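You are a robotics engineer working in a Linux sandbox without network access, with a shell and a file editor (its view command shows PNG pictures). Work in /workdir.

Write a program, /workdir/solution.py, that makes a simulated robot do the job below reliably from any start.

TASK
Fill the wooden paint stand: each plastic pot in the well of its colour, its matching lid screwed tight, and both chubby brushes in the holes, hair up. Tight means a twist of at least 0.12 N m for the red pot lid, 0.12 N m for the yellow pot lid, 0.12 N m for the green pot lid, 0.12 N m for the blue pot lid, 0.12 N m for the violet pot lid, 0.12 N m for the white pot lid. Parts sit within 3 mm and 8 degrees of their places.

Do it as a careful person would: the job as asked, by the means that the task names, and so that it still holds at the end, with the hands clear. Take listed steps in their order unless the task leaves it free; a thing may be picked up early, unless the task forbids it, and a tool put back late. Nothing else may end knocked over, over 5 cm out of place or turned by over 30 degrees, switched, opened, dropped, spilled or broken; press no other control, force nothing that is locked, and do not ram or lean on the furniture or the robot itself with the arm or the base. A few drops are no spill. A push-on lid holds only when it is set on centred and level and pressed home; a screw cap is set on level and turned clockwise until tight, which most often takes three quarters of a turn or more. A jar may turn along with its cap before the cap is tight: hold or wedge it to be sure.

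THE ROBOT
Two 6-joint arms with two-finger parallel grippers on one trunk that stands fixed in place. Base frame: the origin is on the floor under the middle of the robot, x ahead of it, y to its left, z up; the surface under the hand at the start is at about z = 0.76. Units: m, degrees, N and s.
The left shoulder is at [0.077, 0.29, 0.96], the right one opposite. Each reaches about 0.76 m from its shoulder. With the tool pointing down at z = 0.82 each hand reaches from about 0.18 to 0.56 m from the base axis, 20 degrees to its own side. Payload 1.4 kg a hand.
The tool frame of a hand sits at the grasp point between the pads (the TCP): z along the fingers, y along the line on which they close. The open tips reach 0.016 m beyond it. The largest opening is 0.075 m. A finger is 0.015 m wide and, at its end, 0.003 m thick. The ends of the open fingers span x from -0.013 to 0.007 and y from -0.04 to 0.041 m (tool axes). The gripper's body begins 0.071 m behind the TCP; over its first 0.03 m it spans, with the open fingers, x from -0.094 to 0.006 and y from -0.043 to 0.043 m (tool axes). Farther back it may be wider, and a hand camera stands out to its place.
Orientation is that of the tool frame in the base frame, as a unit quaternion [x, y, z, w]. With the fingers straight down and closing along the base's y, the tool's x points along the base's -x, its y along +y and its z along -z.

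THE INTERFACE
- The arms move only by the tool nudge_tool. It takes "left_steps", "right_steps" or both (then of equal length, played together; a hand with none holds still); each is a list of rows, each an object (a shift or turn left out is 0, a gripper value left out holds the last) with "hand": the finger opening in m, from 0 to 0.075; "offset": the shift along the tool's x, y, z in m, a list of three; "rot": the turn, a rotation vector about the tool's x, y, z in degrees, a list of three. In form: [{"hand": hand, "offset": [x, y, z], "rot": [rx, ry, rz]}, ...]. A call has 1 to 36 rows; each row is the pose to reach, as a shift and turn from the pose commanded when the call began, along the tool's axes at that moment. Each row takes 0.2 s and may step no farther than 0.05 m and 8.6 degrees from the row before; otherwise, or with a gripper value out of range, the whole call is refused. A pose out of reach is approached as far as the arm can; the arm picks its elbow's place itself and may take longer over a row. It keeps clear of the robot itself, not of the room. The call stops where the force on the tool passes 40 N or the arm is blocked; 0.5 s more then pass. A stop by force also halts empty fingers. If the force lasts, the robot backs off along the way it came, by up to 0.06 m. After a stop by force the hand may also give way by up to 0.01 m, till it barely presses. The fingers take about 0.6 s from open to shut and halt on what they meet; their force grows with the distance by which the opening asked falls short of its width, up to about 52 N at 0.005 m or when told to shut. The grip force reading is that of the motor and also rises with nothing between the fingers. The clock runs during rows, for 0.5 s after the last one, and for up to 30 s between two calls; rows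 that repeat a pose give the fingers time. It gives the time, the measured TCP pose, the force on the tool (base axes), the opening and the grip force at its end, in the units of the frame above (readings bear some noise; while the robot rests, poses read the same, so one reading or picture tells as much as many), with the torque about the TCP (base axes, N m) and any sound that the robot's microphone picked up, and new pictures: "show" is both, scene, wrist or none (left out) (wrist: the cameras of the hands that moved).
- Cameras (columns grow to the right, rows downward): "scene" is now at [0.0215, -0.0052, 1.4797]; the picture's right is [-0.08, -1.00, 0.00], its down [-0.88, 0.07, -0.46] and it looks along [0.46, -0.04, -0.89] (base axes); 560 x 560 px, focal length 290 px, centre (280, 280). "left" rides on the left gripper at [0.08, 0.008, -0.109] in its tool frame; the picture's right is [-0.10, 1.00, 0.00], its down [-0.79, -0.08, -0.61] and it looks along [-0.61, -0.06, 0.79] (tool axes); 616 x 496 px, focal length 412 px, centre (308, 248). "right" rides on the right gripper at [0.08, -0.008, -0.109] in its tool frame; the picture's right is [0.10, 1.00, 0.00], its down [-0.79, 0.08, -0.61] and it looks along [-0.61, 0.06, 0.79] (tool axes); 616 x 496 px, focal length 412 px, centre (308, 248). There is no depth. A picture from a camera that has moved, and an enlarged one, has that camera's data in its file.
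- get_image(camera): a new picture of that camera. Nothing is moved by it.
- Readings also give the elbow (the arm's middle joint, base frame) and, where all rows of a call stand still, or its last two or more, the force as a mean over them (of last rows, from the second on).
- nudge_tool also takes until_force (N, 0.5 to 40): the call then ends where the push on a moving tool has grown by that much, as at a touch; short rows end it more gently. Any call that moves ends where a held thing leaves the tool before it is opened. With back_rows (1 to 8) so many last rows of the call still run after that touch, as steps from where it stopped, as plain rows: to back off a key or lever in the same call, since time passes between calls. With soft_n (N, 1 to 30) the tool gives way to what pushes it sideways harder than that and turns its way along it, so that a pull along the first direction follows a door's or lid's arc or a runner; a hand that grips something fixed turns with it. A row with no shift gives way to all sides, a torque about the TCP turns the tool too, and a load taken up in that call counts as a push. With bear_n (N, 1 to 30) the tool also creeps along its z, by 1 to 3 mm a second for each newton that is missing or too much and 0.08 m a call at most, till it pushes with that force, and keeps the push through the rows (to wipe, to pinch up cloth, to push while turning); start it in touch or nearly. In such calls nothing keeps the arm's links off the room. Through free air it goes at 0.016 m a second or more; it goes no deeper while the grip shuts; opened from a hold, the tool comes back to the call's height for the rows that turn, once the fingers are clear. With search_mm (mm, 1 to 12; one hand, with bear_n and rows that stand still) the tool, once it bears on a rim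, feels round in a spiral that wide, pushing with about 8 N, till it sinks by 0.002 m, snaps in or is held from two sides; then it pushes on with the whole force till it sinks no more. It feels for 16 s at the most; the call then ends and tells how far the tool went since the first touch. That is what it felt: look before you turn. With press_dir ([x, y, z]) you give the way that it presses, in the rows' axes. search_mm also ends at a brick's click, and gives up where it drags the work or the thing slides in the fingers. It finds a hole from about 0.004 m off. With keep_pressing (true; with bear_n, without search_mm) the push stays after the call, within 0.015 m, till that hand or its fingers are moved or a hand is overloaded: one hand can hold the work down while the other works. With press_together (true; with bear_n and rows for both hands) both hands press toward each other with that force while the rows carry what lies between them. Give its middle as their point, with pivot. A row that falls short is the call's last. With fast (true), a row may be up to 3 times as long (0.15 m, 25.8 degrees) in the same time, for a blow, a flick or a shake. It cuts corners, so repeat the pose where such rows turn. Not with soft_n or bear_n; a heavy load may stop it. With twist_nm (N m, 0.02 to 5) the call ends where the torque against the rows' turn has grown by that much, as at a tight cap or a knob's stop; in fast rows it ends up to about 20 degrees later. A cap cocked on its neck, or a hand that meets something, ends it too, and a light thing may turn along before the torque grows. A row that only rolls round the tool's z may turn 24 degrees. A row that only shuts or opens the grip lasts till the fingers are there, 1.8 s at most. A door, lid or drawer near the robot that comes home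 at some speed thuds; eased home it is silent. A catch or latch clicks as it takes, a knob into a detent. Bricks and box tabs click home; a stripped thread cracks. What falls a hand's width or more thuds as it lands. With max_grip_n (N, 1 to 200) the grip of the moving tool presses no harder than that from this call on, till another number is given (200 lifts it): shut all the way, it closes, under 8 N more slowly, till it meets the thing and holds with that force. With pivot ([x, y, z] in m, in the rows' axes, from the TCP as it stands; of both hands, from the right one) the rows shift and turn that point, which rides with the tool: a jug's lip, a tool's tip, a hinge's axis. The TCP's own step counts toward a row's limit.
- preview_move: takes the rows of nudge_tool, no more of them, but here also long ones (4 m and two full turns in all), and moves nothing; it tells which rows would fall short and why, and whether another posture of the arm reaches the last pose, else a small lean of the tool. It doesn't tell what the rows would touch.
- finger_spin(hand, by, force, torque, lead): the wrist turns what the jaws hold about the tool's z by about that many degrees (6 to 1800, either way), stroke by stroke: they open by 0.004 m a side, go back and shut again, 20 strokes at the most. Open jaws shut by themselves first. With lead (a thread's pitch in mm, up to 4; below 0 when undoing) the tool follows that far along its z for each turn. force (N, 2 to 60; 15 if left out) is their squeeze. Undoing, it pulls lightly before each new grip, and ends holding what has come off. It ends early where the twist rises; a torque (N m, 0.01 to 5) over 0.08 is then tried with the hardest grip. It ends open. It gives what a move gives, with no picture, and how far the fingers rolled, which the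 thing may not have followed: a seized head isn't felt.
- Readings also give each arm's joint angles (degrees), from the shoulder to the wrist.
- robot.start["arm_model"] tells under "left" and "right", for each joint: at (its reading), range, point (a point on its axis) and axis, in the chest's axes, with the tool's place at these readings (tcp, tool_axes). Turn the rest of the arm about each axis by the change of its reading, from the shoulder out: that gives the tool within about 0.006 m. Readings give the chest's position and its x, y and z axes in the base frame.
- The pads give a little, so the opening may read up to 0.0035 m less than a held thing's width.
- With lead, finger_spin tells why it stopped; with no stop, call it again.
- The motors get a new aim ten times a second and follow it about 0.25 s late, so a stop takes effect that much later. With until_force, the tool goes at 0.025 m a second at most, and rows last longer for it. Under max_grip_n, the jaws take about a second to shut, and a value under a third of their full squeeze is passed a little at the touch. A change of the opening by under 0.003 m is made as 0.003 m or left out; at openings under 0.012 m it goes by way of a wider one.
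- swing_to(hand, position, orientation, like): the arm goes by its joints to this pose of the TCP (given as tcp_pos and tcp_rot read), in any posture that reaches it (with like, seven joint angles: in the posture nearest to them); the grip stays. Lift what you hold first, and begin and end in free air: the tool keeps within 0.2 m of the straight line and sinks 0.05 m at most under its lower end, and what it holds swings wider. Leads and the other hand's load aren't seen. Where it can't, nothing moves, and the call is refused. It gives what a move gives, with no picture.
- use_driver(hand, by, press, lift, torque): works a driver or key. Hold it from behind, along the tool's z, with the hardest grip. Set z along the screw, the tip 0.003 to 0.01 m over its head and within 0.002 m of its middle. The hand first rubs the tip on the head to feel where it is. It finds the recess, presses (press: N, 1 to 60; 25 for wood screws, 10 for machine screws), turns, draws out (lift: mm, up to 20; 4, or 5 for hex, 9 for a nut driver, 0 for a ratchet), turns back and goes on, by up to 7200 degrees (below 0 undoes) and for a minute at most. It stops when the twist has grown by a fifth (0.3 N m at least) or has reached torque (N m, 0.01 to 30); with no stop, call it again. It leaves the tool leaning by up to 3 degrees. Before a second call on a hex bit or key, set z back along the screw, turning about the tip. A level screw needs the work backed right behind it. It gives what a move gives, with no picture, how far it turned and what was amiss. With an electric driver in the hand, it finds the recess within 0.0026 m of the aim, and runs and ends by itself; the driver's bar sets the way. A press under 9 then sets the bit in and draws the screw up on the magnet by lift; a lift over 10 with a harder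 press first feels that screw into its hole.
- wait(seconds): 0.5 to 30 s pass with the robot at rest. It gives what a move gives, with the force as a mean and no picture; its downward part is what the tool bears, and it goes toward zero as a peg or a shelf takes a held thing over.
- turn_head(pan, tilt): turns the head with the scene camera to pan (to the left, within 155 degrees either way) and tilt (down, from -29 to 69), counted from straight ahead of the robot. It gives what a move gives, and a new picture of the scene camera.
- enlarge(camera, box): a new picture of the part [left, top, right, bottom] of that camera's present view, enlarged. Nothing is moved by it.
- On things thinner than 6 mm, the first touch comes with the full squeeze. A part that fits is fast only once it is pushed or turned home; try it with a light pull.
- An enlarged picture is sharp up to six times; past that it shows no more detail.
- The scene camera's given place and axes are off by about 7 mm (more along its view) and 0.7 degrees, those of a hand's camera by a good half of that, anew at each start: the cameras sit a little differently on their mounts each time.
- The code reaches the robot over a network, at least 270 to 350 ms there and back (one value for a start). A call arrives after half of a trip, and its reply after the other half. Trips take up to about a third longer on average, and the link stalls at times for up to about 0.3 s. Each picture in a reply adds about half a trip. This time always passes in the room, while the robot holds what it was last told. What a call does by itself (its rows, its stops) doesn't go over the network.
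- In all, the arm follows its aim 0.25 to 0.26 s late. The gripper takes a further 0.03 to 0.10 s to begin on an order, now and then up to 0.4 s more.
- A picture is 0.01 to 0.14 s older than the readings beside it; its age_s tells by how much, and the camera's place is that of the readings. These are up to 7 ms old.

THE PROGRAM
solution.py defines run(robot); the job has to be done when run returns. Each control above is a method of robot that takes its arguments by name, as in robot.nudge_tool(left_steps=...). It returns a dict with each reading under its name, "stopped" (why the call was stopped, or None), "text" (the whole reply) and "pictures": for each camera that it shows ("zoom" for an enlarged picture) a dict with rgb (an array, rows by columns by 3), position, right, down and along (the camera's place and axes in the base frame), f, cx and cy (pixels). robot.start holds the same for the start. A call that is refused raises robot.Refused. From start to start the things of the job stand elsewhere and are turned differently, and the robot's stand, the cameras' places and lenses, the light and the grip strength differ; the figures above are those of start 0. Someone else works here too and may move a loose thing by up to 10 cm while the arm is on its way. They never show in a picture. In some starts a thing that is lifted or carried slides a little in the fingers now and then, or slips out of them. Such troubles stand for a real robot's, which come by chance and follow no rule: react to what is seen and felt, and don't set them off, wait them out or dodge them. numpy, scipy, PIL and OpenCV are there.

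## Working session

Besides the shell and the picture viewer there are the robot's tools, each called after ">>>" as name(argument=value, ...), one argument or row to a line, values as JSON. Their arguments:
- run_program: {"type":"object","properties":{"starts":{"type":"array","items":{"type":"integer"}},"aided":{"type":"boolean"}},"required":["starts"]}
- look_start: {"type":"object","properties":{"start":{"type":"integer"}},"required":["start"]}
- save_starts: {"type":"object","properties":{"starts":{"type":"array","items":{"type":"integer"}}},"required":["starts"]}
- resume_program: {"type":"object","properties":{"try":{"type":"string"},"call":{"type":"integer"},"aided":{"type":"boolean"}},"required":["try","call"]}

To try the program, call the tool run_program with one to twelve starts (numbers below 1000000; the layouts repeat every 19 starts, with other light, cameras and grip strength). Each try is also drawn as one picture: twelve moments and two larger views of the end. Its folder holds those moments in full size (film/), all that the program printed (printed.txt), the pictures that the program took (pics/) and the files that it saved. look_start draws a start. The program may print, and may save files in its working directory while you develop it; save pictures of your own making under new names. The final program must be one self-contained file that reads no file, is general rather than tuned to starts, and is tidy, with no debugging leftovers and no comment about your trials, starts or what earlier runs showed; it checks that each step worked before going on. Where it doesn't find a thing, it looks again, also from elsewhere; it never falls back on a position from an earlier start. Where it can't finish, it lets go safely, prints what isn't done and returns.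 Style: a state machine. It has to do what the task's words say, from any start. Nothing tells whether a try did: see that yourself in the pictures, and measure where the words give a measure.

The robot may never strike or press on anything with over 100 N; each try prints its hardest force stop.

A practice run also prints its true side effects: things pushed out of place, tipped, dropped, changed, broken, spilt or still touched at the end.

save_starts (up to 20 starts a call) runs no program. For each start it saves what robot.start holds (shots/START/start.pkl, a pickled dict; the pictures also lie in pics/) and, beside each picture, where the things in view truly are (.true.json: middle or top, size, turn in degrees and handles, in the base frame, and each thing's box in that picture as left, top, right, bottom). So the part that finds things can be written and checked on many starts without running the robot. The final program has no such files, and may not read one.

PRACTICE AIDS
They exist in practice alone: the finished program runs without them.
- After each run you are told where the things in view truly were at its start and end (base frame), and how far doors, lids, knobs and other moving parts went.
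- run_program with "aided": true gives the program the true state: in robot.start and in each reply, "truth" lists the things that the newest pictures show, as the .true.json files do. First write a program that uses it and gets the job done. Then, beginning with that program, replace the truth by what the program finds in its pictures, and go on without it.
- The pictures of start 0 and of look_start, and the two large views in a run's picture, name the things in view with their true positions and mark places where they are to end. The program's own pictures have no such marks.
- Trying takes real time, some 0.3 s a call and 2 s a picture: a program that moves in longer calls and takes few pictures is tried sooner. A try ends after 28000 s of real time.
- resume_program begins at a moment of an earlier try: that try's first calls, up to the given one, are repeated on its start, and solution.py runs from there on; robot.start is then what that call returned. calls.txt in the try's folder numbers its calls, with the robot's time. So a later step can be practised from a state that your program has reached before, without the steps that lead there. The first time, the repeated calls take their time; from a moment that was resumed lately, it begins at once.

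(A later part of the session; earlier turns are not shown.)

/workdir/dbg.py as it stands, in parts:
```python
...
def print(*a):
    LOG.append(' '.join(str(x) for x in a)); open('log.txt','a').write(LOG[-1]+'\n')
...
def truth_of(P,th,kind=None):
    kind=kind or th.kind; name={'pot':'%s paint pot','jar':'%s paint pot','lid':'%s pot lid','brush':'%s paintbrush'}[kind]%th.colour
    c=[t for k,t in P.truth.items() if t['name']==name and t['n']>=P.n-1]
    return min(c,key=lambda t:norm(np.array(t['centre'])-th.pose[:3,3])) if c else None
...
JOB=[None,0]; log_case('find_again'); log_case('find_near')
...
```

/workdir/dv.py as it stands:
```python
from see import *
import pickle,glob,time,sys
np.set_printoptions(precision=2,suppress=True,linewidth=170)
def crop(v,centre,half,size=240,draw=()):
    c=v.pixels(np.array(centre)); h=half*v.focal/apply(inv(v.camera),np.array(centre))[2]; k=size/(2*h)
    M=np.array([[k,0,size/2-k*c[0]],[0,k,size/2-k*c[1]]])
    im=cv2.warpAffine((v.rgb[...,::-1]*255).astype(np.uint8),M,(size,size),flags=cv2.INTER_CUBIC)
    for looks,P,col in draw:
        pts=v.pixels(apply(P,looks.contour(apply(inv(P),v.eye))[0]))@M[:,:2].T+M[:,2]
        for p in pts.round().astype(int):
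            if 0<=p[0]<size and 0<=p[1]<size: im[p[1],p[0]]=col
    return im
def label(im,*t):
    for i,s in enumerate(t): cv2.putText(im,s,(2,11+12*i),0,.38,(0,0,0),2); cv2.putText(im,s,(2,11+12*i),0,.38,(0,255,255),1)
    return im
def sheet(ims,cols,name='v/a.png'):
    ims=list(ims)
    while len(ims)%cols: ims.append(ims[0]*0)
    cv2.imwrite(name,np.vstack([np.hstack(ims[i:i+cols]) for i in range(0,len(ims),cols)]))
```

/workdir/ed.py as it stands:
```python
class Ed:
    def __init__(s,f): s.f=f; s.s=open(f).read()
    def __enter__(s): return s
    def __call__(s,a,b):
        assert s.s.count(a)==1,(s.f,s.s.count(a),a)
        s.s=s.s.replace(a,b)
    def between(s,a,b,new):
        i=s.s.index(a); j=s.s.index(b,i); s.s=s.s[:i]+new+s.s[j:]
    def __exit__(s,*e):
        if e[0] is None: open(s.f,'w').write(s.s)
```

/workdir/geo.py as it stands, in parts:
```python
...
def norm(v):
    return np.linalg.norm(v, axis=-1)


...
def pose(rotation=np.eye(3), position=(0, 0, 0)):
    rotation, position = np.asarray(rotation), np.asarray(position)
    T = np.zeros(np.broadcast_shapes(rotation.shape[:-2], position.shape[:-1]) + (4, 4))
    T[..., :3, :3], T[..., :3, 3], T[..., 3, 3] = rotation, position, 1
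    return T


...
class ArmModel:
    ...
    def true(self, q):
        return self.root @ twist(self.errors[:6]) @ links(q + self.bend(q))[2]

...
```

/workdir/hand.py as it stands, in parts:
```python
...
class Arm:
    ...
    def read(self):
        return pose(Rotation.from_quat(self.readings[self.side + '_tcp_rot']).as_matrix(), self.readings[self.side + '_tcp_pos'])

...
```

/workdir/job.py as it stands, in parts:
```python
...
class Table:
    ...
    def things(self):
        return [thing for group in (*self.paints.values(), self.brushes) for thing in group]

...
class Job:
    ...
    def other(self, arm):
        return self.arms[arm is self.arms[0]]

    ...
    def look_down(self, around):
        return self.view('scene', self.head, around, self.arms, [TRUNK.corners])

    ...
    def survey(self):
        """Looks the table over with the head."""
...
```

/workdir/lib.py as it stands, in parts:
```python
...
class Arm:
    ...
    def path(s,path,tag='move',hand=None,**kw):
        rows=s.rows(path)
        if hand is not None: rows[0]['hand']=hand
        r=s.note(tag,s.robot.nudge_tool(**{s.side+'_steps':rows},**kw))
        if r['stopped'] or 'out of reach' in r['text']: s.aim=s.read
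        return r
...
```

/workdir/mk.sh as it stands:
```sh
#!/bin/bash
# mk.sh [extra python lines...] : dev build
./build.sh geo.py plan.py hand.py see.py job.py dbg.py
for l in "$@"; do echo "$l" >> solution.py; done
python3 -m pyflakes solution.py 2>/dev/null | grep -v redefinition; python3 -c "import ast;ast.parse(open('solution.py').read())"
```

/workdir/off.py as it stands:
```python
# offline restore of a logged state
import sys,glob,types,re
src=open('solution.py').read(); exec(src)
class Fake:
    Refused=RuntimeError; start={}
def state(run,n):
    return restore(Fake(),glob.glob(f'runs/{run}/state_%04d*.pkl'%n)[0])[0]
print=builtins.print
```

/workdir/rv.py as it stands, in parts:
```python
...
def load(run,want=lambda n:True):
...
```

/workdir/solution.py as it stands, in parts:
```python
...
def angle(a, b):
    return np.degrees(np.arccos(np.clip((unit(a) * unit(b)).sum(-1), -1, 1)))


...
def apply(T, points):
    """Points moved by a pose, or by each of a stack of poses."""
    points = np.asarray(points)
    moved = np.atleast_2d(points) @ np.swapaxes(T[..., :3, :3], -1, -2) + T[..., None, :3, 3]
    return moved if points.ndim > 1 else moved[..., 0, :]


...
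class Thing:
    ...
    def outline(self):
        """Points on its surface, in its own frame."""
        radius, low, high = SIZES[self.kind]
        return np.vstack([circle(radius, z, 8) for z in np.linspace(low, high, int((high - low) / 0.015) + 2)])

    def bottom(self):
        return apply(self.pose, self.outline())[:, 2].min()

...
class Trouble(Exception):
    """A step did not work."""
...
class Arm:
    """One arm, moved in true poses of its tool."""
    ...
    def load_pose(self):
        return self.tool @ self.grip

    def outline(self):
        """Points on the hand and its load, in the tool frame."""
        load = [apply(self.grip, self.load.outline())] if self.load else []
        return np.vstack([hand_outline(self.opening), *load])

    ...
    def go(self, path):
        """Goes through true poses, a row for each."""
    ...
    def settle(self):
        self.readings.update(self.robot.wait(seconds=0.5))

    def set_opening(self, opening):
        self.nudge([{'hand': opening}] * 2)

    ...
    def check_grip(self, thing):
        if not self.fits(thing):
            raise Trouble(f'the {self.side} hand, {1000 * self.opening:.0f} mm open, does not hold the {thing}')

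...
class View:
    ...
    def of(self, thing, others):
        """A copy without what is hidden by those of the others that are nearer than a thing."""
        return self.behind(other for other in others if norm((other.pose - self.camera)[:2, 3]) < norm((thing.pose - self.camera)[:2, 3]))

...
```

```bash
cd /workdir; ls shots/8 shots/8/pics; python3 -c "
import json;d=json.load(open('shots/8/pics/000_scene.true.json'));print(d if isinstance(d,list) else d.keys())" | cut -c1-600; ls runs | grep -v 048 | tr '\n' ' '; du -sh runs; df -h . | tail -1
```

```text
shots/8:
pics
start.pkl

shots/8/pics:
000_left.json
000_left.png
000_left.true.json
000_right.json
000_right.png
000_right.true.json
000_scene.json
000_scene.png
000_scene.true.json
dict_keys(['time_s', 'things'])
002_start1 003_start0 004_start0 004_start3 005_start0 006_start0 007_start0 008_start0 009_start0 010_start0 011_start0 012_start0 012_start5 013_start3 014_start0 014_start6 015_start0 015_start6 016_start0 016_start6 017_start10 017_start15 017_start16 017_start4 017_start5 018_start2 019_start2 020_start2 021_start2 022_start2 023_start5 024_start2 025_start2 026_start2 027_start2 028_start2 028_start5 029_start19 029_start23 029_start25 029_start28 029_start29 029_start34 029_start35 029_start37 030_start0 030_start11 030_start2 030_start4 030_start5 030_start6 031_start0 032_start11 033_start4 034_start6 035_start6 036_start0 036_start11 036_start18 036_start2 036_start4 036_start5 036_start6 036_start7 037_start1 037_start10 037_start11 037_start12 037_start13 037_start15 037_start16 037_start3 037_start4 037_start6 037_start8 037_start9 041_start6 042_start6 043_start6 044_start6 045_start1 046_start1 047_start1 13G	runs
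/dev/vda        252G   15G   67G  18% /
```

```bash
cd /workdir; cat > t40.py <<'E'
exec(open('off.py').read())
import json
from rv import load
for run in sys.argv[1:]:
    run=run.replace('runs/','')
    J=state(run,5); V=load(run,lambda n:n in(6,7,8)); it=iter([V[6],V[7],V[8]])
    J.look_down=lambda around:next(it); J.park=lambda a:None; JOB[0]=J
    try: Job.survey(J)
    except Exception as e: print(run,'EXC',repr(e)); continue
    T=json.load(open('shots/%d/pics/000_scene.true.json'%(int(run.split('start')[1])%19)))['things']
    bad=[]
    for th in J.table.things():
        name={'pot':'%s paint pot','lid':'%s pot lid','brush':'%s paintbrush'}[th.kind]%th.colour
        c=[t for t in T if t['name']==name]
        if th.pose is None: bad.append(str(th)+' lost')
        elif not c: bad.append(str(th)+' ?')
        else:
            e=min(norm(th.pose[:3,3]-t['centre']-J.off) for t in c)
            if e>.016: bad.append('%s %.0f'%(th,e*1e3))
    print(run,bad,flush=True)
E
(python3 t40.py runs/048_start1* runs/048_start2 > a.txt 2>&1 &  python3 t40.py runs/048_start[3-9] > b.txt 2>&1; wait); cat a.txt b.txt
```

```text
048_start12 ['blue pot ?']
048_start13 ['violet lid ?']
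Traceback (most recent call last):
  File "/workdir/t40.py", line 6, in <module>
    J=state(run,5); V=load(run,lambda n:n in(6,7,8)); it=iter([V[6],V[7],V[8]])
  File "<string>", line 7, in state
IndexError: list index out of range
048_start3 []
Traceback (most recent call last):
  File "/workdir/t40.py", line 6, in <module>
    J=state(run,5); V=load(run,lambda n:n in(6,7,8)); it=iter([V[6],V[7],V[8]])
  File "<string>", line 7, in state
IndexError: list index out of range
```

```bash
cd /workdir; python3 - <<'E'
s=open('t40.py').read()
s=s.replace("J=state(run,5); V=load(run,lambda n:n in(6,7,8)); it=iter([V[6],V[7],V[8]])","k=int(sorted(glob.glob(f'runs/{run}/state_*survey*'))[0].split('state_')[1][:4]); J=state(run,k); V=load(run,lambda n:k<n<=k+5); it=iter([V[n] for n in sorted(V)][:3])")
open('t40.py','w').write(s)
E
(python3 t40.py runs/048_start1[4-8] runs/048_start2 runs/037_start{1,10,11,16} > a.txt 2>&1 &  python3 t40.py runs/048_start[5-9] runs/037_start{4,6} runs/036_start0 > b.txt 2>&1; wait); cat a.txt b.txt
```

```text
048_start14 []
048_start15 []
048_start17 []
048_start18 []
048_start2 []
037_start1 []
037_start10 []
037_start11 []
037_start16 []
048_start5 []
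048_start7 ['green lid ?']
048_start8 ['red pot ?']
048_start9 []
037_start4 []
037_start6 []
036_start0 []
```

```bash
cd /workdir; grep -n -B2 "SAYS.*left the tool" runs/0{29,30,36,37,48}_*/log.txt | cut -c1-210 | grep -v "^--" | head -60
```

```text
runs/036_start2/log.txt-55-  #283 rest green lid 2 [ 410.4 -238.5  772. ] m0.95 err [ 1.5 -2.  -2. ] tilt 1/0
runs/036_start2/log.txt-56-  #290 take right green lid grip [ 0.4  0.  12.9] lean -0/-0.0 w 35.5
runs/036_start2/log.txt:57:  #291 SAYS nudge_tool stopped in row 6 (right hand): the held thing left the tool; the commanded pose is now the measured one
runs/036_start5/log.txt-9-  #58 rest red pot 2 [220.9 279.  784.6] m0.90 err [-1.4  1.2  1.6] tilt 19/18
runs/036_start5/log.txt-10-  #65 take left red pot grip [-0.7  0.   5.3] lean 30/0.0 w 34.7
runs/036_start5/log.txt:11:  #66 SAYS nudge_tool stopped in row 6 (left hand): the held thing left the tool; the commanded pose is now the measured one
runs/036_start7/log.txt-159-  #1097 take left blue pot grip [0.8 0.  6.3] lean -0/0.0 w 34.6
runs/036_start7/log.txt-160-  #1100 held left blue pot 1 moved [-0.6  0.3  0.8] 0.9 deg m0.92 err [-6.2  3.   3.9] tilt 18/19
runs/036_start7/log.txt:161:  #1101 SAYS nudge_tool stopped in row 4 (left hand): the held thing left the tool; the commanded pose is now the measured one
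runs/048_start17/log.txt-179-  #1351 take left blue pot grip [-0.9  0.   5.1] lean 0/-0.0 w 34.8
runs/048_start17/log.txt-180-  #1354 held left blue pot 1  moved [-0.2  0.3  0.9] 1.6 deg m0.90 err [-5.7  5.4  3.6] tilt 2/1
runs/048_start17/log.txt:181:  #1355 SAYS nudge_tool stopped in row 6 (left hand): the held thing left the tool; the commanded pose is now the measured one
```

```bash
cd /workdir; grep -h "SAYS" runs/0{36,37,48}_*/log.txt | sed 's/.*SAYS//; s/[0-9]\+/N/g' | cut -c1-150 | sort | uniq -c | sort -rn | head -20; grep -h "^trouble" runs/0{36,37,48}_*/log.txt | sed 's/[0-9]\+/N/g; s/red\|green\|blue\|violet\|yellow\|white/C/; s/left \(hand\|arm\)/S \1/g; s/right \(hand\|arm\)/S \1/g' | cut -c1-110| sort | uniq -c | sort -rn
```

```text
     48  nudge_tool stops so far: N, the hardest at N N
      5  wait stops so far: N, the hardest at N N
      3  nudge_tool stopped in row N (left hand): the held thing left the tool; the commanded pose is now the measured one
      1  nudge_tool stops so far: N, the hardest at N N | stopped in row N (right hand): the force on the tool passed its limit at N N (the readings are from 
      1  nudge_tool stopped in row N (right hand): the held thing left the tool; the commanded pose is now the measured one
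      1  nudge_tool right hand out of reach, approached as far as the arm can: row N (row N: joint N at its end (N is at the shoulder); short by N.N m and N.N
     36 trouble: the stand is not where it was
     20 trouble: no hand can get at the C lid
     15 trouble: the S arm finds no free way
     11 trouble: the C pot is not where it was
     10 trouble: the C jar does not go into its well
     10 trouble: no hand can get at the chubby brush
      6 trouble: the chubby brush is not where it was
      5 trouble: the S hand, N mm open, does not hold the C lid
      5 trouble: the C lid is not seen where it should be
      4 trouble: the S arm stopped in row N (S hand): the held thing left the tool; the commanded pose is now the meas
      3 trouble: the S hand does not hold the C pot
      3 trouble: the C pot has turned in the S hand
      2 trouble: the hands cannot meet at the C jar
      2 trouble: the S arm has not arrived
      2 trouble: the C pot is not seen where it should be
      2 trouble: the C lid is not where it was
      2 trouble: the C jar has turned in the S hand
      1 trouble: the S arm stopped in row N (S hand): the force on the tool passed its limit at N N (the readings are 
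      1 trouble: the S arm fell short
      1 trouble: the C lid has not taken hold
      1 trouble: the C lid does not go onto its pot
      1 trouble: the C jar is not seen in the S hand
      1 trouble: not found: C pot
      1 trouble: no hand can get at the C pot
```

```bash
cd /workdir; cat > ed2.py <<'E'
from ed import Ed
with Ed('job.py') as e:
    e('''                print('  twists', turned, ' '.join('%d' % (100 * t) for t in twists))
                return True
        print('  twists', turned, ' '.join('%d' % (100 * t) for t in twists))
''','''                return True
''')
    e('''            self.landed = beside
''','')
    e('''        place, merit = find_home([self.look_down(apply(jar.pose, jar.outline() * 1.3)).of(jar, self.done)], jar, jar.pose)
        print('  INSPECT', jar, '%.2f' % merit, (place - jar.pose)[:3, 3] * 1e3, 'tilt %.1f' % angle(place[:3, 2], Z))
        if merit < 0.4:
''','''        view = self.look_down(apply(jar.pose, jar.outline() * 1.3)).of(jar, self.done)
        if find_home([view], jar, jar.pose)[1] < 0.4:
''')
    e('''            print('  INSPECT', brush, '%.2f' % merit, (place - home)[:3, 3] * 1e3, 'tilt %.1f' % angle(place[:3, 2], Z))
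''','')
with Ed('dbg.py') as e:
    e("'beside',J.landed[:2]*1e3))","'pecks',PECKS.pop('n',0)))\nPECKS=Counter()\nwrap('land',lambda J,r,*a:PECKS.update('n'))")
    e("def brush_first",'''_find_home=find_home
def find_home(views,th,home):
    p,m=_find_home(views,th,home); print('  INSPECT',th,'%.2f'%m,(p-home)[:3,3]*1e3,'tilt %.1f'%angle(p[:3,2],Z)); return p,m
_wring=Job.wring
def wring(J,arm,helper):
    tw=[]; helper.check_grip=lambda th:(tw.append(helper.torque),Arm.check_grip(helper,th))[1]
    try: r=_wring(J,arm,helper)
    finally: del helper.check_grip
    print('  twists',r,len(tw),' '.join('%d'%(100*abs(t-tw[0])) for t in tw[-14:])); return r
Job.wring=wring
# fault injection: DROPS = {kind: probability per travel}, at most MAXDROPS in a run
DROPS={}; MAXDROPS=[3]; EARLY=True; DICE=[]
_travel=Arm.travel
def travel(arm,path):
    J=JOB[0]
    if not DICE: DICE.append(np.random.default_rng(int(abs(J.robot.start['left_tcp_pos'][0])*1e4+abs(J.robot.start['right_tcp_pos'][1])*1e7)))
    low=arm.load and Thing(arm.load.kind,None,arm.load_pose).bottom()<.84 and not J.other(arm).load
    if path is not None and arm.load and MAXDROPS[0]>0 and (low or not EARLY) and DICE[0].random()<DROPS.get(arm.load.kind,0):
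        MAXDROPS[0]-=1; k=DICE[0].integers(1,4 if EARLY else len(path)+1); arm.go(path[:k])
        print('  #%d DROP'%J.robot.n,arm.load,'at',arm.load_pose[:3,3]*1e3,'axis',arm.load_pose[:3,2])
        arm.set_opening(arm.opening+.012); arm.settle(); arm.set_opening(0); arm.command=arm.read
        J.troubles[J.task]+=0; raise Trouble('injected drop')
    return _travel(arm,path)
Arm.travel=travel
def brush_first''')
E
python3 ed2.py; ./mk.sh "STOP=lambda J,n:sum(J.troubles.values())>14" "DROPS={'pot':.15,'lid':.12,'jar':.15,'brush':.4}; MAXDROPS=[5]"; tail -5 solution.py
```

```text
Arm.nudge=nudge

wrap('meet',lambda J,r,g,*a:print('  #%d met at'%J.robot.n,(g.load_pose[:3,3]-J.table.bench[:3,3]*[1,0,0])*1e3,'axis',g.load_pose[:3,2]))
STOP=lambda J,n:sum(J.troubles.values())>14
DROPS={'pot':.15,'lid':.12,'jar':.15,'brush':.4}; MAXDROPS=[5]
```

>>> run_program(
  starts=[100,101,102,103,104,105,106,107,108,109,110,111],
  aided=true,
)

```text
start 100: the program ran to its end; ended at 3551 s after 1850 calls; force stops 1, the hardest at 40 N; side effects: none; picture: runs/049_start100/film.png
truly, at the start (base frame, m): red paint pot middle [0.235, 0.271, 0.783], turned 1.0 degrees; yellow paint pot middle [0.241, 0.205, 0.783], turned -2.0 degrees; green paint pot middle [0.383, 0.16, 0.787], turned 30.0 degrees; blue paint pot middle [0.259, 0.337, 0.787], turned 16.0 degrees; violet paint pot middle [0.322, 0.28, 0.787], turned -18.0 degrees; white paint pot middle [0.441, 0.341, 0.783], turned -172.0 degrees; chubby paintbrush middle [0.35, 0.105, 0.784], turned -87.0 degrees; chubby paintbrush middle [0.298, -0.289, 0.784], turned -84.0 degrees; red pot lid middle [0.235, -0.38, 0.774], turned -11.0 degrees; yellow pot lid middle [0.34, -0.527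, 0.774], turned 129.0 degrees; green pot lid middle [0.375, -0.409, 0.774], turned 1.0 degrees; blue pot lid middle [0.271, -0.431, 0.774], turned -84.0 degrees; violet pot lid middle [0.299, -0.349, 0.774], turned -75.0 degrees; white pot lid middle [0.235, -0.491, 0.774], turned -89.0 degrees; paint stand middle [0.365, -0.1, 0.774], turned -90.0 degrees; paint pot board middle [0.344, 0.218, 0.771], turned -87.0 degrees
truly, at the end (base frame, m): red paint pot middle [0.411, -0.013, 0.794], turned -2.0 degrees; white paint pot middle [0.342, -0.147, 0.8], turned 73.0 degrees; chubby paintbrush middle [0.405, -0.2, 0.845], turned 112.0 degrees; chubby paintbrush middle [0.335, -0.2, 0.845], turned -9.0 degrees; red pot lid middle [0.411, -0.013, 0.809], turned -53.0 degrees; yellow pot lid middle [0.34, -0.013, 0.809], turned 108.0 degrees; green pot lid middle [0.41, -0.077, 0.809], turned 5.0 degrees; blue pot lid middle [0.34, -0.079, 0.809], turned -151.0 degrees; violet pot lid middle [0.411, -0.143, 0.809], turned 75.0 degrees; white pot lid middle [0.349, -0.154, 0.812], turned -143.0 degrees; lid board middle [0.31, -0.399, 0.771], turned -84.0 degrees; postcard-size canvas board middle [0.515, 0.525, 0.762], turned -95.0 degrees
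trouble: injected drop
trouble: injected drop
trouble: injected drop
trouble: injected drop
trouble: the left arm stopped in row 2 (left hand): the force on the tool passed its limit at 40 N (the readin
END #1850 t=3549 real=2190 done 8 troubles 6

start 101: the program ran to its end; ended at 3609 s after 1925 calls; force stops 0; side effects: pots brush1 on the floor; picture: runs/049_start101/film.png
truly, at the start (base frame, m): red paint pot middle [0.579, 0.264, 0.787], turned -115.0 degrees; yellow paint pot middle [0.639, 0.386, 0.783], turned -98.0 degrees; green paint pot middle [0.468, 0.186, 0.787], turned 127.0 degrees; blue paint pot middle [0.58, 0.19, 0.787], turned -88.0 degrees; violet paint pot middle [0.477, 0.272, 0.787], turned 28.0 degrees; white paint pot middle [0.471, 0.334, 0.787], turned 176.0 degrees; chubby paintbrush middle [0.538, 0.123, 0.784], turned -90.0 degrees; chubby paintbrush middle [0.496, -0.234, 0.784], turned -85.0 degrees; red pot lid middle [0.449, -0.325, 0.774], turned -72.0 degrees; yellow pot lid middle [0.502, -0.432, 0.774], turned -66.0 degrees; green pot lid middle [0.525, -0.323, 0.774], turned 159.0 degrees; blue pot lid middle [0.601, -0.286, 0.771], turned -40.0 degrees; violet pot lid middle [0.435, -0.487, 0.772], turned 81.0 degrees; white pot lid middle [0.611, -0.406, 0.772], turned 65.0 degrees; lid board middle [0.506, -0.345, 0.771], turned -85.0 degrees; paint pot board middle [0.538, 0.236, 0.771], turned -90.0 degrees
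truly, at the end (base frame, m): red paint pot middle [0.607, 0.038, 0.794], turned -3.0 degrees; green paint pot middle [0.608, -0.027, 0.794], turned -26.0 degrees; blue paint pot middle [0.537, -0.028, 0.794], turned 114.0 degrees; violet paint pot middle [0.61, -0.092, 0.794], turned -142.0 degrees; white paint pot middle [0.538, -0.092, 0.794], turned 72.0 degrees; chubby paintbrush middle [0.605, -0.149, 0.845], turned -78.0 degrees; red pot lid middle [0.607, 0.038, 0.809], turned -26.0 degrees; yellow pot lid middle [0.536, 0.038, 0.809], turned 148.0 degrees; green pot lid middle [0.608, -0.027, 0.809], turned -174.0 degrees; blue pot lid middle [0.537, -0.028, 0.809], turned 6.0 degrees; violet pot lid middle [0.61, -0.092, 0.809], turned -57.0 degrees; white pot lid middle [0.538, -0.092, 0.809], turned -168.0 degrees
truly, parts that move: pen drawer slides from 0 (shut) to 320 (open) mm: 0 at the start, 0 to 0 on the way, 0 at the end; spare paint drawer slides from 0 (shut) to 320 (open) mm: 0 at the start, 0 to 0 on the way, 0 at the end
trouble: no hand can get at the chubby brush
trouble: no hand can get at the chubby brush
trouble: no hand can get at the chubby brush
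trouble: no hand can get at the chubby brush
trouble: no hand can get at the chubby brush
END #1925 t=3587 real=2319 done 7 troubles 14

start 102: the program ran to its end; ended at 3296 s after 1832 calls; force stops 0; side effects: none; picture: runs/049_start102/film.png
truly, at the start (base frame, m): red paint pot middle [0.396, 0.214, 0.787], turned -42.0 degrees; yellow paint pot middle [0.273, 0.276, 0.779], turned 129.0 degrees; green paint pot middle [0.33, 0.214, 0.787], turned 12.0 degrees; blue paint pot middle [0.369, 0.4, 0.783], turned -24.0 degrees; violet paint pot middle [0.299, 0.352, 0.783], turned 40.0 degrees; white paint pot middle [0.367, 0.338, 0.787], turned -8.0 degrees; chubby paintbrush middle [0.413, 0.134, 0.784], turned -88.0 degrees; chubby paintbrush middle [0.385, -0.239, 0.784], turned -90.0 degrees; red pot lid middle [0.286, -0.386, 0.771], turned -121.0 degrees; yellow pot lid middle [0.407, -0.495, 0.773], turned -21.0 degrees; green pot lid middle [0.485, -0.29, 0.771], turned -165.0 degrees; blue pot lid middle [0.36, -0.311, 0.774], turned -150.0 degrees; violet pot lid middle [0.427, -0.304, 0.774], turned -90.0 degrees; white pot lid middle [0.287, -0.47, 0.772], turned 52.0 degrees; paint pot board middle [0.409, 0.247, 0.771], turned -88.0 degrees; lid board middle [0.385, -0.35, 0.771], turned -90.0 degrees
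truly, at the end (base frame, m): violet paint pot middle [0.461, -0.093, 0.794], turned -52.0 degrees; chubby paintbrush middle [0.455, -0.151, 0.845], turned -104.0 degrees; chubby paintbrush middle [0.385, -0.15, 0.845], turned 1.0 degrees; red pot lid middle [0.46, 0.038, 0.809], turned 108.0 degrees; yellow pot lid middle [0.389, 0.038, 0.809], turned -107.0 degrees; green pot lid middle [0.46, -0.027, 0.809], turned 44.0 degrees; blue pot lid middle [0.389, -0.029, 0.809], turned 31.0 degrees; violet pot lid middle [0.461, -0.093, 0.809], turned 104.0 degrees; white pot lid middle [0.389, -0.093, 0.809], turned 35.0 degrees; lid board middle [0.385, -0.348, 0.771], turned -90.0 degrees
truly, parts that move: spare paint drawer slides from 0 (shut) to 320 (open) mm: 0 at the start, 0 to 0 on the way, 0 at the end; pen drawer slides from 0 (shut) to 320 (open) mm: 0 at the start, 0 to 0 on the way, 0 at the end
trouble: injected drop
trouble: injected drop
trouble: injected drop
END #1832 t=3294 real=2113 done 8 troubles 3

start 103: the program ran to its end; ended at 2926 s after 1527 calls; force stops 0; side effects: none; picture: runs/049_start103/film.png
truly, at the start (base frame, m): red paint pot middle [0.464, 0.209, 0.787], turned -41.0 degrees; yellow paint pot middle [0.448, 0.28, 0.787], turned 71.0 degrees; green paint pot middle [0.383, 0.314, 0.787], turned 67.0 degrees; blue paint pot middle [0.296, 0.208, 0.783], turned 78.0 degrees; violet paint pot middle [0.321, 0.339, 0.787], turned -113.0 degrees; white paint pot middle [0.476, 0.388, 0.787], turned 38.0 degrees; chubby paintbrush middle [0.404, 0.134, 0.784], turned -87.0 degrees; chubby paintbrush middle [0.371, -0.247, 0.784], turned -81.0 degrees; red pot lid middle [0.313, -0.317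, 0.774], turned -54.0 degrees; yellow pot lid middle [0.47, -0.452, 0.774], turned 36.0 degrees; green pot lid middle [0.472, -0.274, 0.772], turned -76.0 degrees; blue pot lid middle [0.449, -0.364, 0.774], turned -84.0 degrees; violet pot lid middle [0.375, -0.397, 0.774], turned -11.0 degrees; white pot lid middle [0.311, -0.489, 0.772], turned -97.0 degrees; lid board middle [0.388, -0.357, 0.771], turned -81.0 degrees; paint pot board middle [0.397, 0.247, 0.771], turned -87.0 degrees
truly, at the end (base frame, m): red paint pot middle [0.461, 0.023, 0.794], turned 35.0 degrees; chubby paintbrush middle [0.391, 0.068, 0.766], turned -90.0 degrees; chubby paintbrush middle [0.453, -0.164, 0.845], turned -17.0 degrees; red pot lid middle [0.461, 0.023, 0.809], turned -69.0 degrees; yellow pot lid middle [0.389, 0.023, 0.809], turned -130.0 degrees; green pot lid middle [0.46, -0.042, 0.809], turned 151.0 degrees; blue pot lid middle [0.389, -0.041, 0.809], turned -26.0 degrees; violet pot lid middle [0.459, -0.107, 0.809], turned -11.0 degrees; white pot lid middle [0.388, -0.106, 0.809], turned -7.0 degrees; lid board middle [0.388, -0.357, 0.771], turned -81.0 degrees; paint pot board middle [0.395, 0.249, 0.771], turned -87.0 degrees
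trouble: the left hand, 0 mm open, does not hold the chubby brush
trouble: the left hand, 0 mm open, does not hold the chubby brush
trouble: no hand can get at the chubby brush
trouble: no hand can get at the chubby brush
trouble: no hand can get at the chubby brush
END #1527 t=2903 real=1846 done 7 troubles 9

start 104: the program ran to its end; ended at 3333 s after 1738 calls; force stops 0; side effects: none; picture: runs/049_start104/film.png
truly, at the start (base frame, m): red paint pot middle [0.487, 0.305, 0.787], turned 167.0 degrees; yellow paint pot middle [0.337, 0.406, 0.783], turned 170.0 degrees; green paint pot middle [0.361, 0.191, 0.787], turned 32.0 degrees; blue paint pot middle [0.46, 0.228, 0.787], turned 84.0 degrees; violet paint pot middle [0.355, 0.291, 0.787], turned 167.0 degrees; white paint pot middle [0.481, 0.393, 0.787], turned -98.0 degrees; chubby paintbrush middle [0.435, 0.147, 0.784], turned -85.0 degrees; chubby paintbrush middle [0.459, -0.266, 0.784], turned -97.0 degrees; red pot lid middle [0.339, -0.429, 0.771], turned 95.0 degrees; yellow pot lid middle [0.483, -0.391, 0.774], turned 11.0 degrees; green pot lid middle [0.537, -0.425, 0.772], turned 83.0 degrees; blue pot lid middle [0.429, -0.337, 0.774], turned -11.0 degrees; violet pot lid middle [0.351, -0.339, 0.771], turned 96.0 degrees; white pot lid middle [0.53, -0.494, 0.771], turned -39.0 degrees; lid board middle [0.445, -0.376, 0.771], turned -97.0 degrees; paint pot board middle [0.425, 0.26, 0.771], turned -85.0 degrees
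truly, at the end (base frame, m): chubby paintbrush middle [0.506, -0.151, 0.845], turned -79.0 degrees; chubby paintbrush middle [0.479, -0.199, 0.79], turned 35.0 degrees; red pot lid middle [0.51, 0.037, 0.809], turned 100.0 degrees; yellow pot lid middle [0.44, 0.037, 0.809], turned 82.0 degrees; green pot lid middle [0.511, -0.028, 0.809], turned 85.0 degrees; blue pot lid middle [0.438, -0.028, 0.809], turned -17.0 degrees; violet pot lid middle [0.51, -0.094, 0.809], turned -146.0 degrees; white pot lid middle [0.44, -0.093, 0.809], turned -121.0 degrees; lid board middle [0.445, -0.376, 0.771], turned -97.0 degrees
truly, parts that move: spare paint drawer slides from 0 (shut) to 320 (open) mm: 0 at the start, 0 to 0 on the way, 0 at the end
trouble: no hand can get at the chubby brush
trouble: the chubby brush is not seen where it should be
trouble: no hand can get at the chubby brush
trouble: no hand can get at the chubby brush
trouble: no hand can get at the chubby brush
END #1738 t=3230 real=2192 done 7 troubles 14

start 105: the program ran to its end; ended at 3156 s after 1559 calls; force stops 0; side effects: none; picture: runs/049_start105/film.png
truly, at the start (base frame, m): yellow paint pot middle [0.348, 0.341, 0.787], turned -112.0 degrees; green paint pot middle [0.393, 0.421, 0.787], turned 129.0 degrees; blue paint pot middle [0.465, 0.332, 0.787], turned -55.0 degrees; white paint pot middle [0.455, 0.447, 0.783], turned -110.0 degrees; chubby paintbrush middle [0.428, 0.18, 0.784], turned -91.0 degrees; chubby paintbrush middle [0.43, -0.183, 0.784], turned -82.0 degrees; red pot lid middle [0.349, -0.239, 0.774], turned 65.0 degrees; yellow pot lid middle [0.528, -0.393, 0.774], turned 40.0 degrees; green pot lid middle [0.49, -0.315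, 0.774], turned -82.0 degrees; blue pot lid middle [0.374, -0.327, 0.774], turned -91.0 degrees; white pot lid middle [0.364, -0.395, 0.773], turned 48.0 degrees; paint pot board middle [0.431, 0.293, 0.771], turned -92.0 degrees; paint stand middle [0.465, 0.0, 0.774], turned -90.0 degrees; lid board middle [0.445, -0.293, 0.771], turned -82.0 degrees; wide flat paintbrush middle [0.613, -0.119, 0.794], turned 64.0 degrees; bottle cap middle [0.62, 0.2, 0.766], turned -90.0 degrees
truly, at the end (base frame, m): red paint pot middle [0.511, 0.087, 0.794], turned 15.0 degrees; green paint pot middle [0.51, 0.022, 0.794], turned 157.0 degrees; violet paint pot middle [0.511, -0.043, 0.794], turned 151.0 degrees; chubby paintbrush middle [0.505, -0.1, 0.845], turned 140.0 degrees; chubby paintbrush middle [0.435, -0.101, 0.845], turned -79.0 degrees; red pot lid middle [0.511, 0.087, 0.809], turned -37.0 degrees; yellow pot lid middle [0.439, 0.086, 0.809], turned -29.0 degrees; green pot lid middle [0.51, 0.022, 0.809], turned -115.0 degrees; blue pot lid middle [0.438, 0.023, 0.809], turned 88.0 degrees; violet pot lid middle [0.511, -0.043, 0.809], turned -114.0 degrees; white pot lid middle [0.439, -0.043, 0.809], turned -123.0 degrees; paint pot board middle [0.431, 0.293, 0.771], turned -92.0 degrees
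truly, parts that move: spare paint drawer slides from 0 (shut) to 320 (open) mm: 0 at the start, 0 to 0 on the way, 0 at the end; pen drawer slides from 0 (shut) to 320 (open) mm: 0 at the start, 0 to 0 on the way, 0 at the end
trouble: injected drop
trouble: injected drop
trouble: injected drop
trouble: injected drop
trouble: the right arm fell short
END #1559 t=3154 real=1953 done 8 troubles 6

start 106: the program ran to its end; ended at 2968 s after 1594 calls; force stops 0; side effects: none; picture: runs/049_start106/film.png
truly, at the start (base frame, m): red paint pot middle [0.43, 0.5, 0.787], turned 111.0 degrees; yellow paint pot middle [0.332, 0.472, 0.787], turned 168.0 degrees; green paint pot middle [0.251, 0.334, 0.787], turned -138.0 degrees; blue paint pot middle [0.354, 0.328, 0.787], turned -69.0 degrees; violet paint pot middle [0.27, 0.484, 0.787], turned -163.0 degrees; white paint pot middle [0.277, 0.398, 0.787], turned -73.0 degrees; chubby paintbrush middle [0.333, 0.259, 0.784], turned -95.0 degrees; chubby paintbrush middle [0.316, -0.163, 0.784], turned -85.0 degrees; red pot lid middle [0.297, -0.29, 0.774], turned -108.0 degrees; yellow pot lid middle [0.413, -0.396, 0.774], turned -67.0 degrees; green pot lid middle [0.326, -0.364, 0.774], turned -3.0 degrees; blue pot lid middle [0.349, -0.217, 0.774], turned 108.0 degrees; violet pot lid middle [0.414, -0.214, 0.773], turned -17.0 degrees; white pot lid middle [0.241, -0.386, 0.773], turned -3.0 degrees; paint stand middle [0.365, 0.05, 0.774], turned -90.0 degrees; paint pot board middle [0.343, 0.372, 0.771], turned -95.0 degrees
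truly, at the end (base frame, m): chubby paintbrush middle [0.405, -0.05, 0.845], turned -118.0 degrees; chubby paintbrush middle [0.335, -0.049, 0.845], turned -10.0 degrees; red pot lid middle [0.411, 0.137, 0.809], turned -151.0 degrees; yellow pot lid middle [0.339, 0.136, 0.809], turned 81.0 degrees; green pot lid middle [0.41, 0.072, 0.809], turned 125.0 degrees; blue pot lid middle [0.34, 0.072, 0.809], turned 36.0 degrees; violet pot lid middle [0.41, 0.006, 0.809], turned -89.0 degrees; white pot lid middle [0.339, 0.007, 0.809], turned 173.0 degrees; paint pot board middle [0.343, 0.372, 0.771], turned -95.0 degrees; lid board middle [0.327, -0.275, 0.771], turned -85.0 degrees; sponge middle [0.53, -0.51, 0.776]
trouble: injected drop
END #1594 t=2966 real=1886 done 8 troubles 1

start 107: the program ran to its end; ended at 3155 s after 1556 calls; force stops 0; side effects: none; picture: runs/049_start107/film.png
truly, at the start (base frame, m): red paint pot middle [0.361, 0.485, 0.787], turned -75.0 degrees; yellow paint pot middle [0.346, 0.311, 0.787], turned -25.0 degrees; green paint pot middle [0.411, 0.292, 0.787], turned 95.0 degrees; blue paint pot middle [0.541, 0.34, 0.783], turned -12.0 degrees; violet paint pot middle [0.33, 0.406, 0.783], turned -19.0 degrees; white paint pot middle [0.51, 0.424, 0.787], turned 50.0 degrees; chubby paintbrush middle [0.435, 0.237, 0.784], turned -90.0 degrees; chubby paintbrush middle [0.428, -0.137, 0.784], turned -91.0 degrees; red pot lid middle [0.527, -0.186, 0.771], turned -14.0 degrees; yellow pot lid middle [0.333, -0.234, 0.773], turned 61.0 degrees; green pot lid middle [0.453, -0.32, 0.774], turned -135.0 degrees; blue pot lid middle [0.37, -0.392, 0.772], turned -170.0 degrees; violet pot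 lid middle [0.426, -0.202, 0.774], turned 149.0 degrees; white pot lid middle [0.357, -0.328, 0.774], turned 85.0 degrees; paint pot board middle [0.435, 0.35, 0.771], turned -90.0 degrees; paint stand middle [0.465, 0.05, 0.774], turned -90.0 degrees
truly, at the end (base frame, m): red paint pot middle [0.51, 0.137, 0.794], turned 95.0 degrees; yellow paint pot middle [0.439, 0.137, 0.794], turned -136.0 degrees; green paint pot middle [0.51, 0.072, 0.794], turned 15.0 degrees; blue paint pot middle [0.44, 0.072, 0.794], turned -80.0 degrees; violet paint pot middle [0.51, 0.007, 0.794], turned 44.0 degrees; white paint pot middle [0.439, 0.007, 0.794], turned -152.0 degrees; chubby paintbrush middle [0.505, -0.05, 0.845], turned -106.0 degrees; chubby paintbrush middle [0.435, -0.05, 0.845], turned -30.0 degrees; red pot lid middle [0.51, 0.137, 0.809], turned 89.0 degrees; yellow pot lid middle [0.439, 0.137, 0.809], turned 148.0 degrees; green pot lid middle [0.51, 0.072, 0.809], turned 55.0 degrees; blue pot lid middle [0.44, 0.072, 0.809], turned 58.0 degrees; violet pot lid middle [0.51, 0.007, 0.809], turned 145.0 degrees; white pot lid middle [0.439, 0.007, 0.809], turned -177.0 degrees; paint pot board middle [0.435, 0.35, 0.771], turned -90.0 degrees
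truly, parts that move: spare paint drawer slides from 0 (shut) to 320 (open) mm: 0 at the start, 0 to 0 on the way, 0 at the end; pen drawer slides from 0 (shut) to 320 (open) mm: 0 at the start, 0 to 0 on the way, 0 at the end
trouble: injected drop
trouble: the yellow jar is not seen where it should be
trouble: the blue lid is not seen where it should be
trouble: injected drop
trouble: injected drop
END #1556 t=3153 real=1889 done 8 troubles 6

start 108: the program ran to its end; ended at 3039 s after 1746 calls; force stops 0; side effects: none; picture: runs/049_start108/film.png
truly, at the start (base frame, m): red paint pot middle [0.496, 0.281, 0.787], turned 68.0 degrees; yellow paint pot middle [0.379, 0.307, 0.787], turned -141.0 degrees; green paint pot middle [0.455, 0.149, 0.787], turned 150.0 degrees; blue paint pot middle [0.517, 0.15, 0.787], turned 52.0 degrees; violet paint pot middle [0.376, 0.233, 0.787], turned -103.0 degrees; white paint pot middle [0.373, 0.177, 0.787], turned 104.0 degrees; chubby paintbrush middle [0.443, 0.096, 0.784], turned -90.0 degrees; chubby paintbrush middle [0.425, -0.282, 0.784], turned -87.0 degrees; red pot lid middle [0.363, -0.346, 0.774], turned 172.0 degrees; yellow pot lid middle [0.452, -0.512, 0.774], turned 118.0 degrees; green pot lid middle [0.336, -0.486, 0.771], turned 145.0 degrees; blue pot lid middle [0.472, -0.426, 0.774], turned -7.0 degrees; violet pot lid middle [0.523, -0.332, 0.772], turned 38.0 degrees; white pot lid middle [0.413, -0.443, 0.774], turned 82.0 degrees; lid board middle [0.432, -0.393, 0.771], turned -87.0 degrees; paint pot board middle [0.443, 0.209, 0.771], turned -90.0 degrees
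truly, at the end (base frame, m): chubby paintbrush middle [0.505, -0.2, 0.845], turned 105.0 degrees; chubby paintbrush middle [0.435, -0.2, 0.845], turned -28.0 degrees; red pot lid middle [0.51, -0.014, 0.809], turned 49.0 degrees; yellow pot lid middle [0.44, -0.013, 0.809], turned -71.0 degrees; green pot lid middle [0.51, -0.079, 0.809], turned -30.0 degrees; blue pot lid middle [0.439, -0.079, 0.809], turned 173.0 degrees; violet pot lid middle [0.51, -0.142, 0.809], turned -107.0 degrees; white pot lid middle [0.439, -0.144, 0.809], turned -88.0 degrees; lid board middle [0.431, -0.389, 0.771], turned -87.0 degrees
truly, parts that move: spare paint drawer slides from 0 (shut) to 320 (open) mm: 0 at the start, 0 to 0 on the way, 0 at the end; pen drawer slides from 0 (shut) to 320 (open) mm: 0 at the start, 0 to 0 on the way, 0 at the end
trouble: injected drop
END #1746 t=3037 real=1894 done 8 troubles 1

start 109: the program ran to its end; ended at 2960 s after 1558 calls; force stops 0; side effects: none; picture: runs/049_start109/film.png
truly, at the start (base frame, m): red paint pot middle [0.392, 0.192, 0.787], turned -98.0 degrees; yellow paint pot middle [0.339, 0.375, 0.787], turned -11.0 degrees; green paint pot middle [0.336, 0.212, 0.787], turned -107.0 degrees; blue paint pot middle [0.449, 0.188, 0.787], turned -152.0 degrees; violet paint pot middle [0.311, 0.297, 0.787], turned -25.0 degrees; white paint pot middle [0.473, 0.354, 0.787], turned -159.0 degrees; chubby paintbrush middle [0.366, 0.139, 0.784], turned -100.0 degrees; chubby paintbrush middle [0.379, -0.238, 0.784], turned -86.0 degrees; red pot lid middle [0.341, -0.305, 0.774], turned -86.0 degrees; yellow pot lid middle [0.409, -0.439, 0.774], turned -173.0 degrees; green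 pot lid middle [0.461, -0.299, 0.774], turned 102.0 degrees; blue pot lid middle [0.346, -0.379, 0.774], turned -86.0 degrees; violet pot lid middle [0.479, -0.483, 0.771], turned 134.0 degrees; white pot lid middle [0.326, -0.484, 0.774], turned 37.0 degrees; paint stand middle [0.415, -0.05, 0.774], turned -90.0 degrees; paint pot board middle [0.385, 0.25, 0.771], turned -100.0 degrees
truly, at the end (base frame, m): chubby paintbrush middle [0.455, -0.15, 0.845], turned -43.0 degrees; chubby paintbrush middle [0.385, -0.15, 0.845], turned 1.0 degrees; red pot lid middle [0.46, 0.038, 0.809], turned -103.0 degrees; yellow pot lid middle [0.389, 0.038, 0.809], turned -82.0 degrees; green pot lid middle [0.46, -0.029, 0.809], turned 21.0 degrees; blue pot lid middle [0.389, -0.027, 0.809], turned -81.0 degrees; violet pot lid middle [0.46, -0.092, 0.809], turned -103.0 degrees; white pot lid middle [0.388, -0.093, 0.809], turned 68.0 degrees; lid board middle [0.386, -0.349, 0.771], turned -86.0 degrees
truly, parts that move: spare paint drawer slides from 0 (shut) to 320 (open) mm: 0 at the start, 0 to 0 on the way, 0 at the end
trouble: injected drop
trouble: injected drop
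trouble: the right arm stopped in row 9 (right hand): the held thing left the tool; the commanded pose is now 
trouble: injected drop
trouble: injected drop
END #1558 t=2958 real=1863 done 8 troubles 5

start 110: the program ran to its end; ended at 3301 s after 1716 calls; force stops 0; side effects: jar violet tipped; spilled 7 ml or g; cup was pushed out of place; jar violet was pushed out of place; painting was pushed out of place; cup was dropped, not set down; picture: runs/049_start110/film.png
truly, at the start (base frame, m): red paint pot middle [0.506, 0.349, 0.778], turned -94.0 degrees; yellow paint pot middle [0.309, 0.389, 0.787], turned -21.0 degrees; green paint pot middle [0.3, 0.192, 0.787], turned 53.0 degrees; blue paint pot middle [0.318, 0.266, 0.787], turned -29.0 degrees; violet paint pot middle [0.393, 0.286, 0.787], turned 160.0 degrees; white paint pot middle [0.41, 0.402, 0.784], turned -133.0 degrees; chubby paintbrush middle [0.385, 0.137, 0.784], turned -90.0 degrees; chubby paintbrush middle [0.39, -0.229, 0.784], turned -87.0 degrees; red pot lid middle [0.358, -0.314, 0.774], turned 9.0 degrees; yellow pot lid middle [0.472, -0.444, 0.774], turned 174.0 degrees; green pot lid middle [0.471, -0.379, 0.774], turned 106.0 degrees; blue pot lid middle [0.315, -0.384, 0.774], turned 156.0 degrees; violet pot lid middle [0.297, -0.284, 0.772], turned 109.0 degrees; white pot lid middle [0.363, -0.466, 0.774], turned 86.0 degrees; paint stand middle [0.415, -0.05, 0.774], turned -90.0 degrees; lid board middle [0.395, -0.34, 0.771], turned -87.0 degrees
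truly, at the end (base frame, m): red paint pot middle [0.459, 0.037, 0.794], turned -149.0 degrees; yellow paint pot middle [0.389, 0.037, 0.794], turned -151.0 degrees; green paint pot middle [0.46, -0.028, 0.794], turned -132.0 degrees; blue paint pot middle [0.389, -0.027, 0.794], turned 67.0 degrees; violet paint pot middle [0.281, 0.02, 0.779], turned 36.0 degrees; white paint pot middle [0.389, -0.092, 0.794], turned 138.0 degrees; chubby paintbrush middle [0.455, -0.151, 0.845], turned -100.0 degrees; chubby paintbrush middle [0.385, -0.15, 0.845], turned -18.0 degrees; red pot lid middle [0.459, 0.037, 0.809], turned 176.0 degrees; yellow pot lid middle [0.389, 0.037, 0.809], turned -78.0 degrees; green pot lid middle [0.46, -0.028, 0.809], turned 180.0 degrees; blue pot lid middle [0.389, -0.027, 0.809], turned 160.0 degrees; violet pot lid middle [0.321, -0.076, 0.778], turned -41.0 degrees; white pot lid middle [0.389, -0.092, 0.809], turned 28.0 degrees; wide flat paintbrush middle [0.207, -0.478, 0.795], turned 68.0 degrees; mixing cup middle [0.225, -0.446, 0.776], turned -97.0 degrees
truly, parts that move: pen drawer slides from 0 (shut) to 320 (open) mm: 0 at the start, 0 to 0 on the way, 0 at the end; spare paint drawer slides from 0 (shut) to 320 (open) mm: 0 at the start, 0 to 0 on the way, 0 at the end
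trouble: the left arm stopped in row 4 (left hand): the arm was blocked; the commanded pose is now the measure
trouble: no hand can get at the violet lid
trouble: the violet lid is not seen where it should be
trouble: the right hand, 0 mm open, does not hold the violet lid
trouble: the violet lid is not seen where it should be
END #1716 t=3299 real=2265 done 7 troubles 12

start 111: the program ran to its end; ended at 3118 s after 1623 calls; force stops 0; side effects: none; picture: runs/049_start111/film.png
truly, at the start (base frame, m): red paint pot middle [0.359, 0.461, 0.783], turned -101.0 degrees; yellow paint pot middle [0.409, 0.54, 0.783], turned -72.0 degrees; green paint pot middle [0.501, 0.398, 0.787], turned -147.0 degrees; blue paint pot middle [0.533, 0.338, 0.787], turned -166.0 degrees; violet paint pot middle [0.342, 0.384, 0.778], turned -96.0 degrees; white paint pot middle [0.474, 0.524, 0.787], turned -175.0 degrees; chubby paintbrush middle [0.462, 0.273, 0.784], turned -90.0 degrees; chubby paintbrush middle [0.44, -0.128, 0.784], turned -90.0 degrees; red pot lid middle [0.387, -0.183, 0.774], turned -128.0 degrees; yellow pot lid middle [0.532, -0.33, 0.773], turned 49.0 degrees; green pot lid middle [0.386, -0.247, 0.774], turned -95.0 degrees; blue pot lid middle [0.339, -0.343, 0.771], turned -56.0 degrees; violet pot lid middle [0.493, -0.259, 0.774], turned -141.0 degrees; white pot lid middle [0.359, -0.086, 0.771], turned 92.0 degrees; lid board middle [0.44, -0.239, 0.771], turned -90.0 degrees; paint pot board middle [0.462, 0.386, 0.771], turned -90.0 degrees
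truly, at the end (base frame, m): red paint pot middle [0.51, 0.188, 0.794], turned -33.0 degrees; yellow paint pot middle [0.439, 0.188, 0.794], turned 76.0 degrees; green paint pot middle [0.51, 0.121, 0.794], turned -66.0 degrees; blue paint pot middle [0.44, 0.122, 0.794], turned -153.0 degrees; white paint pot middle [0.439, 0.057, 0.794], turned -92.0 degrees; chubby paintbrush middle [0.505, 0.0, 0.845], turned -129.0 degrees; chubby paintbrush middle [0.435, 0.0, 0.845], turned -20.0 degrees; red pot lid middle [0.51, 0.188, 0.809], turned -126.0 degrees; yellow pot lid middle [0.439, 0.188, 0.809], turned 89.0 degrees; green pot lid middle [0.51, 0.121, 0.809], turned -113.0 degrees; blue pot lid middle [0.44, 0.122, 0.809], turned -115.0 degrees; violet pot lid middle [0.492, -0.259, 0.774], turned -141.0 degrees; white pot lid middle [0.439, 0.057, 0.809], turned 69.0 degrees; lid board middle [0.439, -0.239, 0.771], turned -90.0 degrees; paint stand middle [0.465, 0.1, 0.774], turned -90.0 degrees; paint pot board middle [0.462, 0.386, 0.771], turned -90.0 degrees
truly, parts that move: pen drawer slides from 0 (shut) to 320 (open) mm: 0 at the start, 0 to 0 on the way, 0 at the end; spare paint drawer slides from 0 (shut) to 320 (open) mm: 0 at the start, 0 to 0 on the way, 0 at the end
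trouble: the blue lid is not seen where it should be
trouble: not found: violet pot
trouble: the violet pot is not seen where it should be
trouble: the violet pot is not seen where it should be
trouble: not found: violet pot
END #1623 t=3117 real=2138 done 7 troubles 15
```

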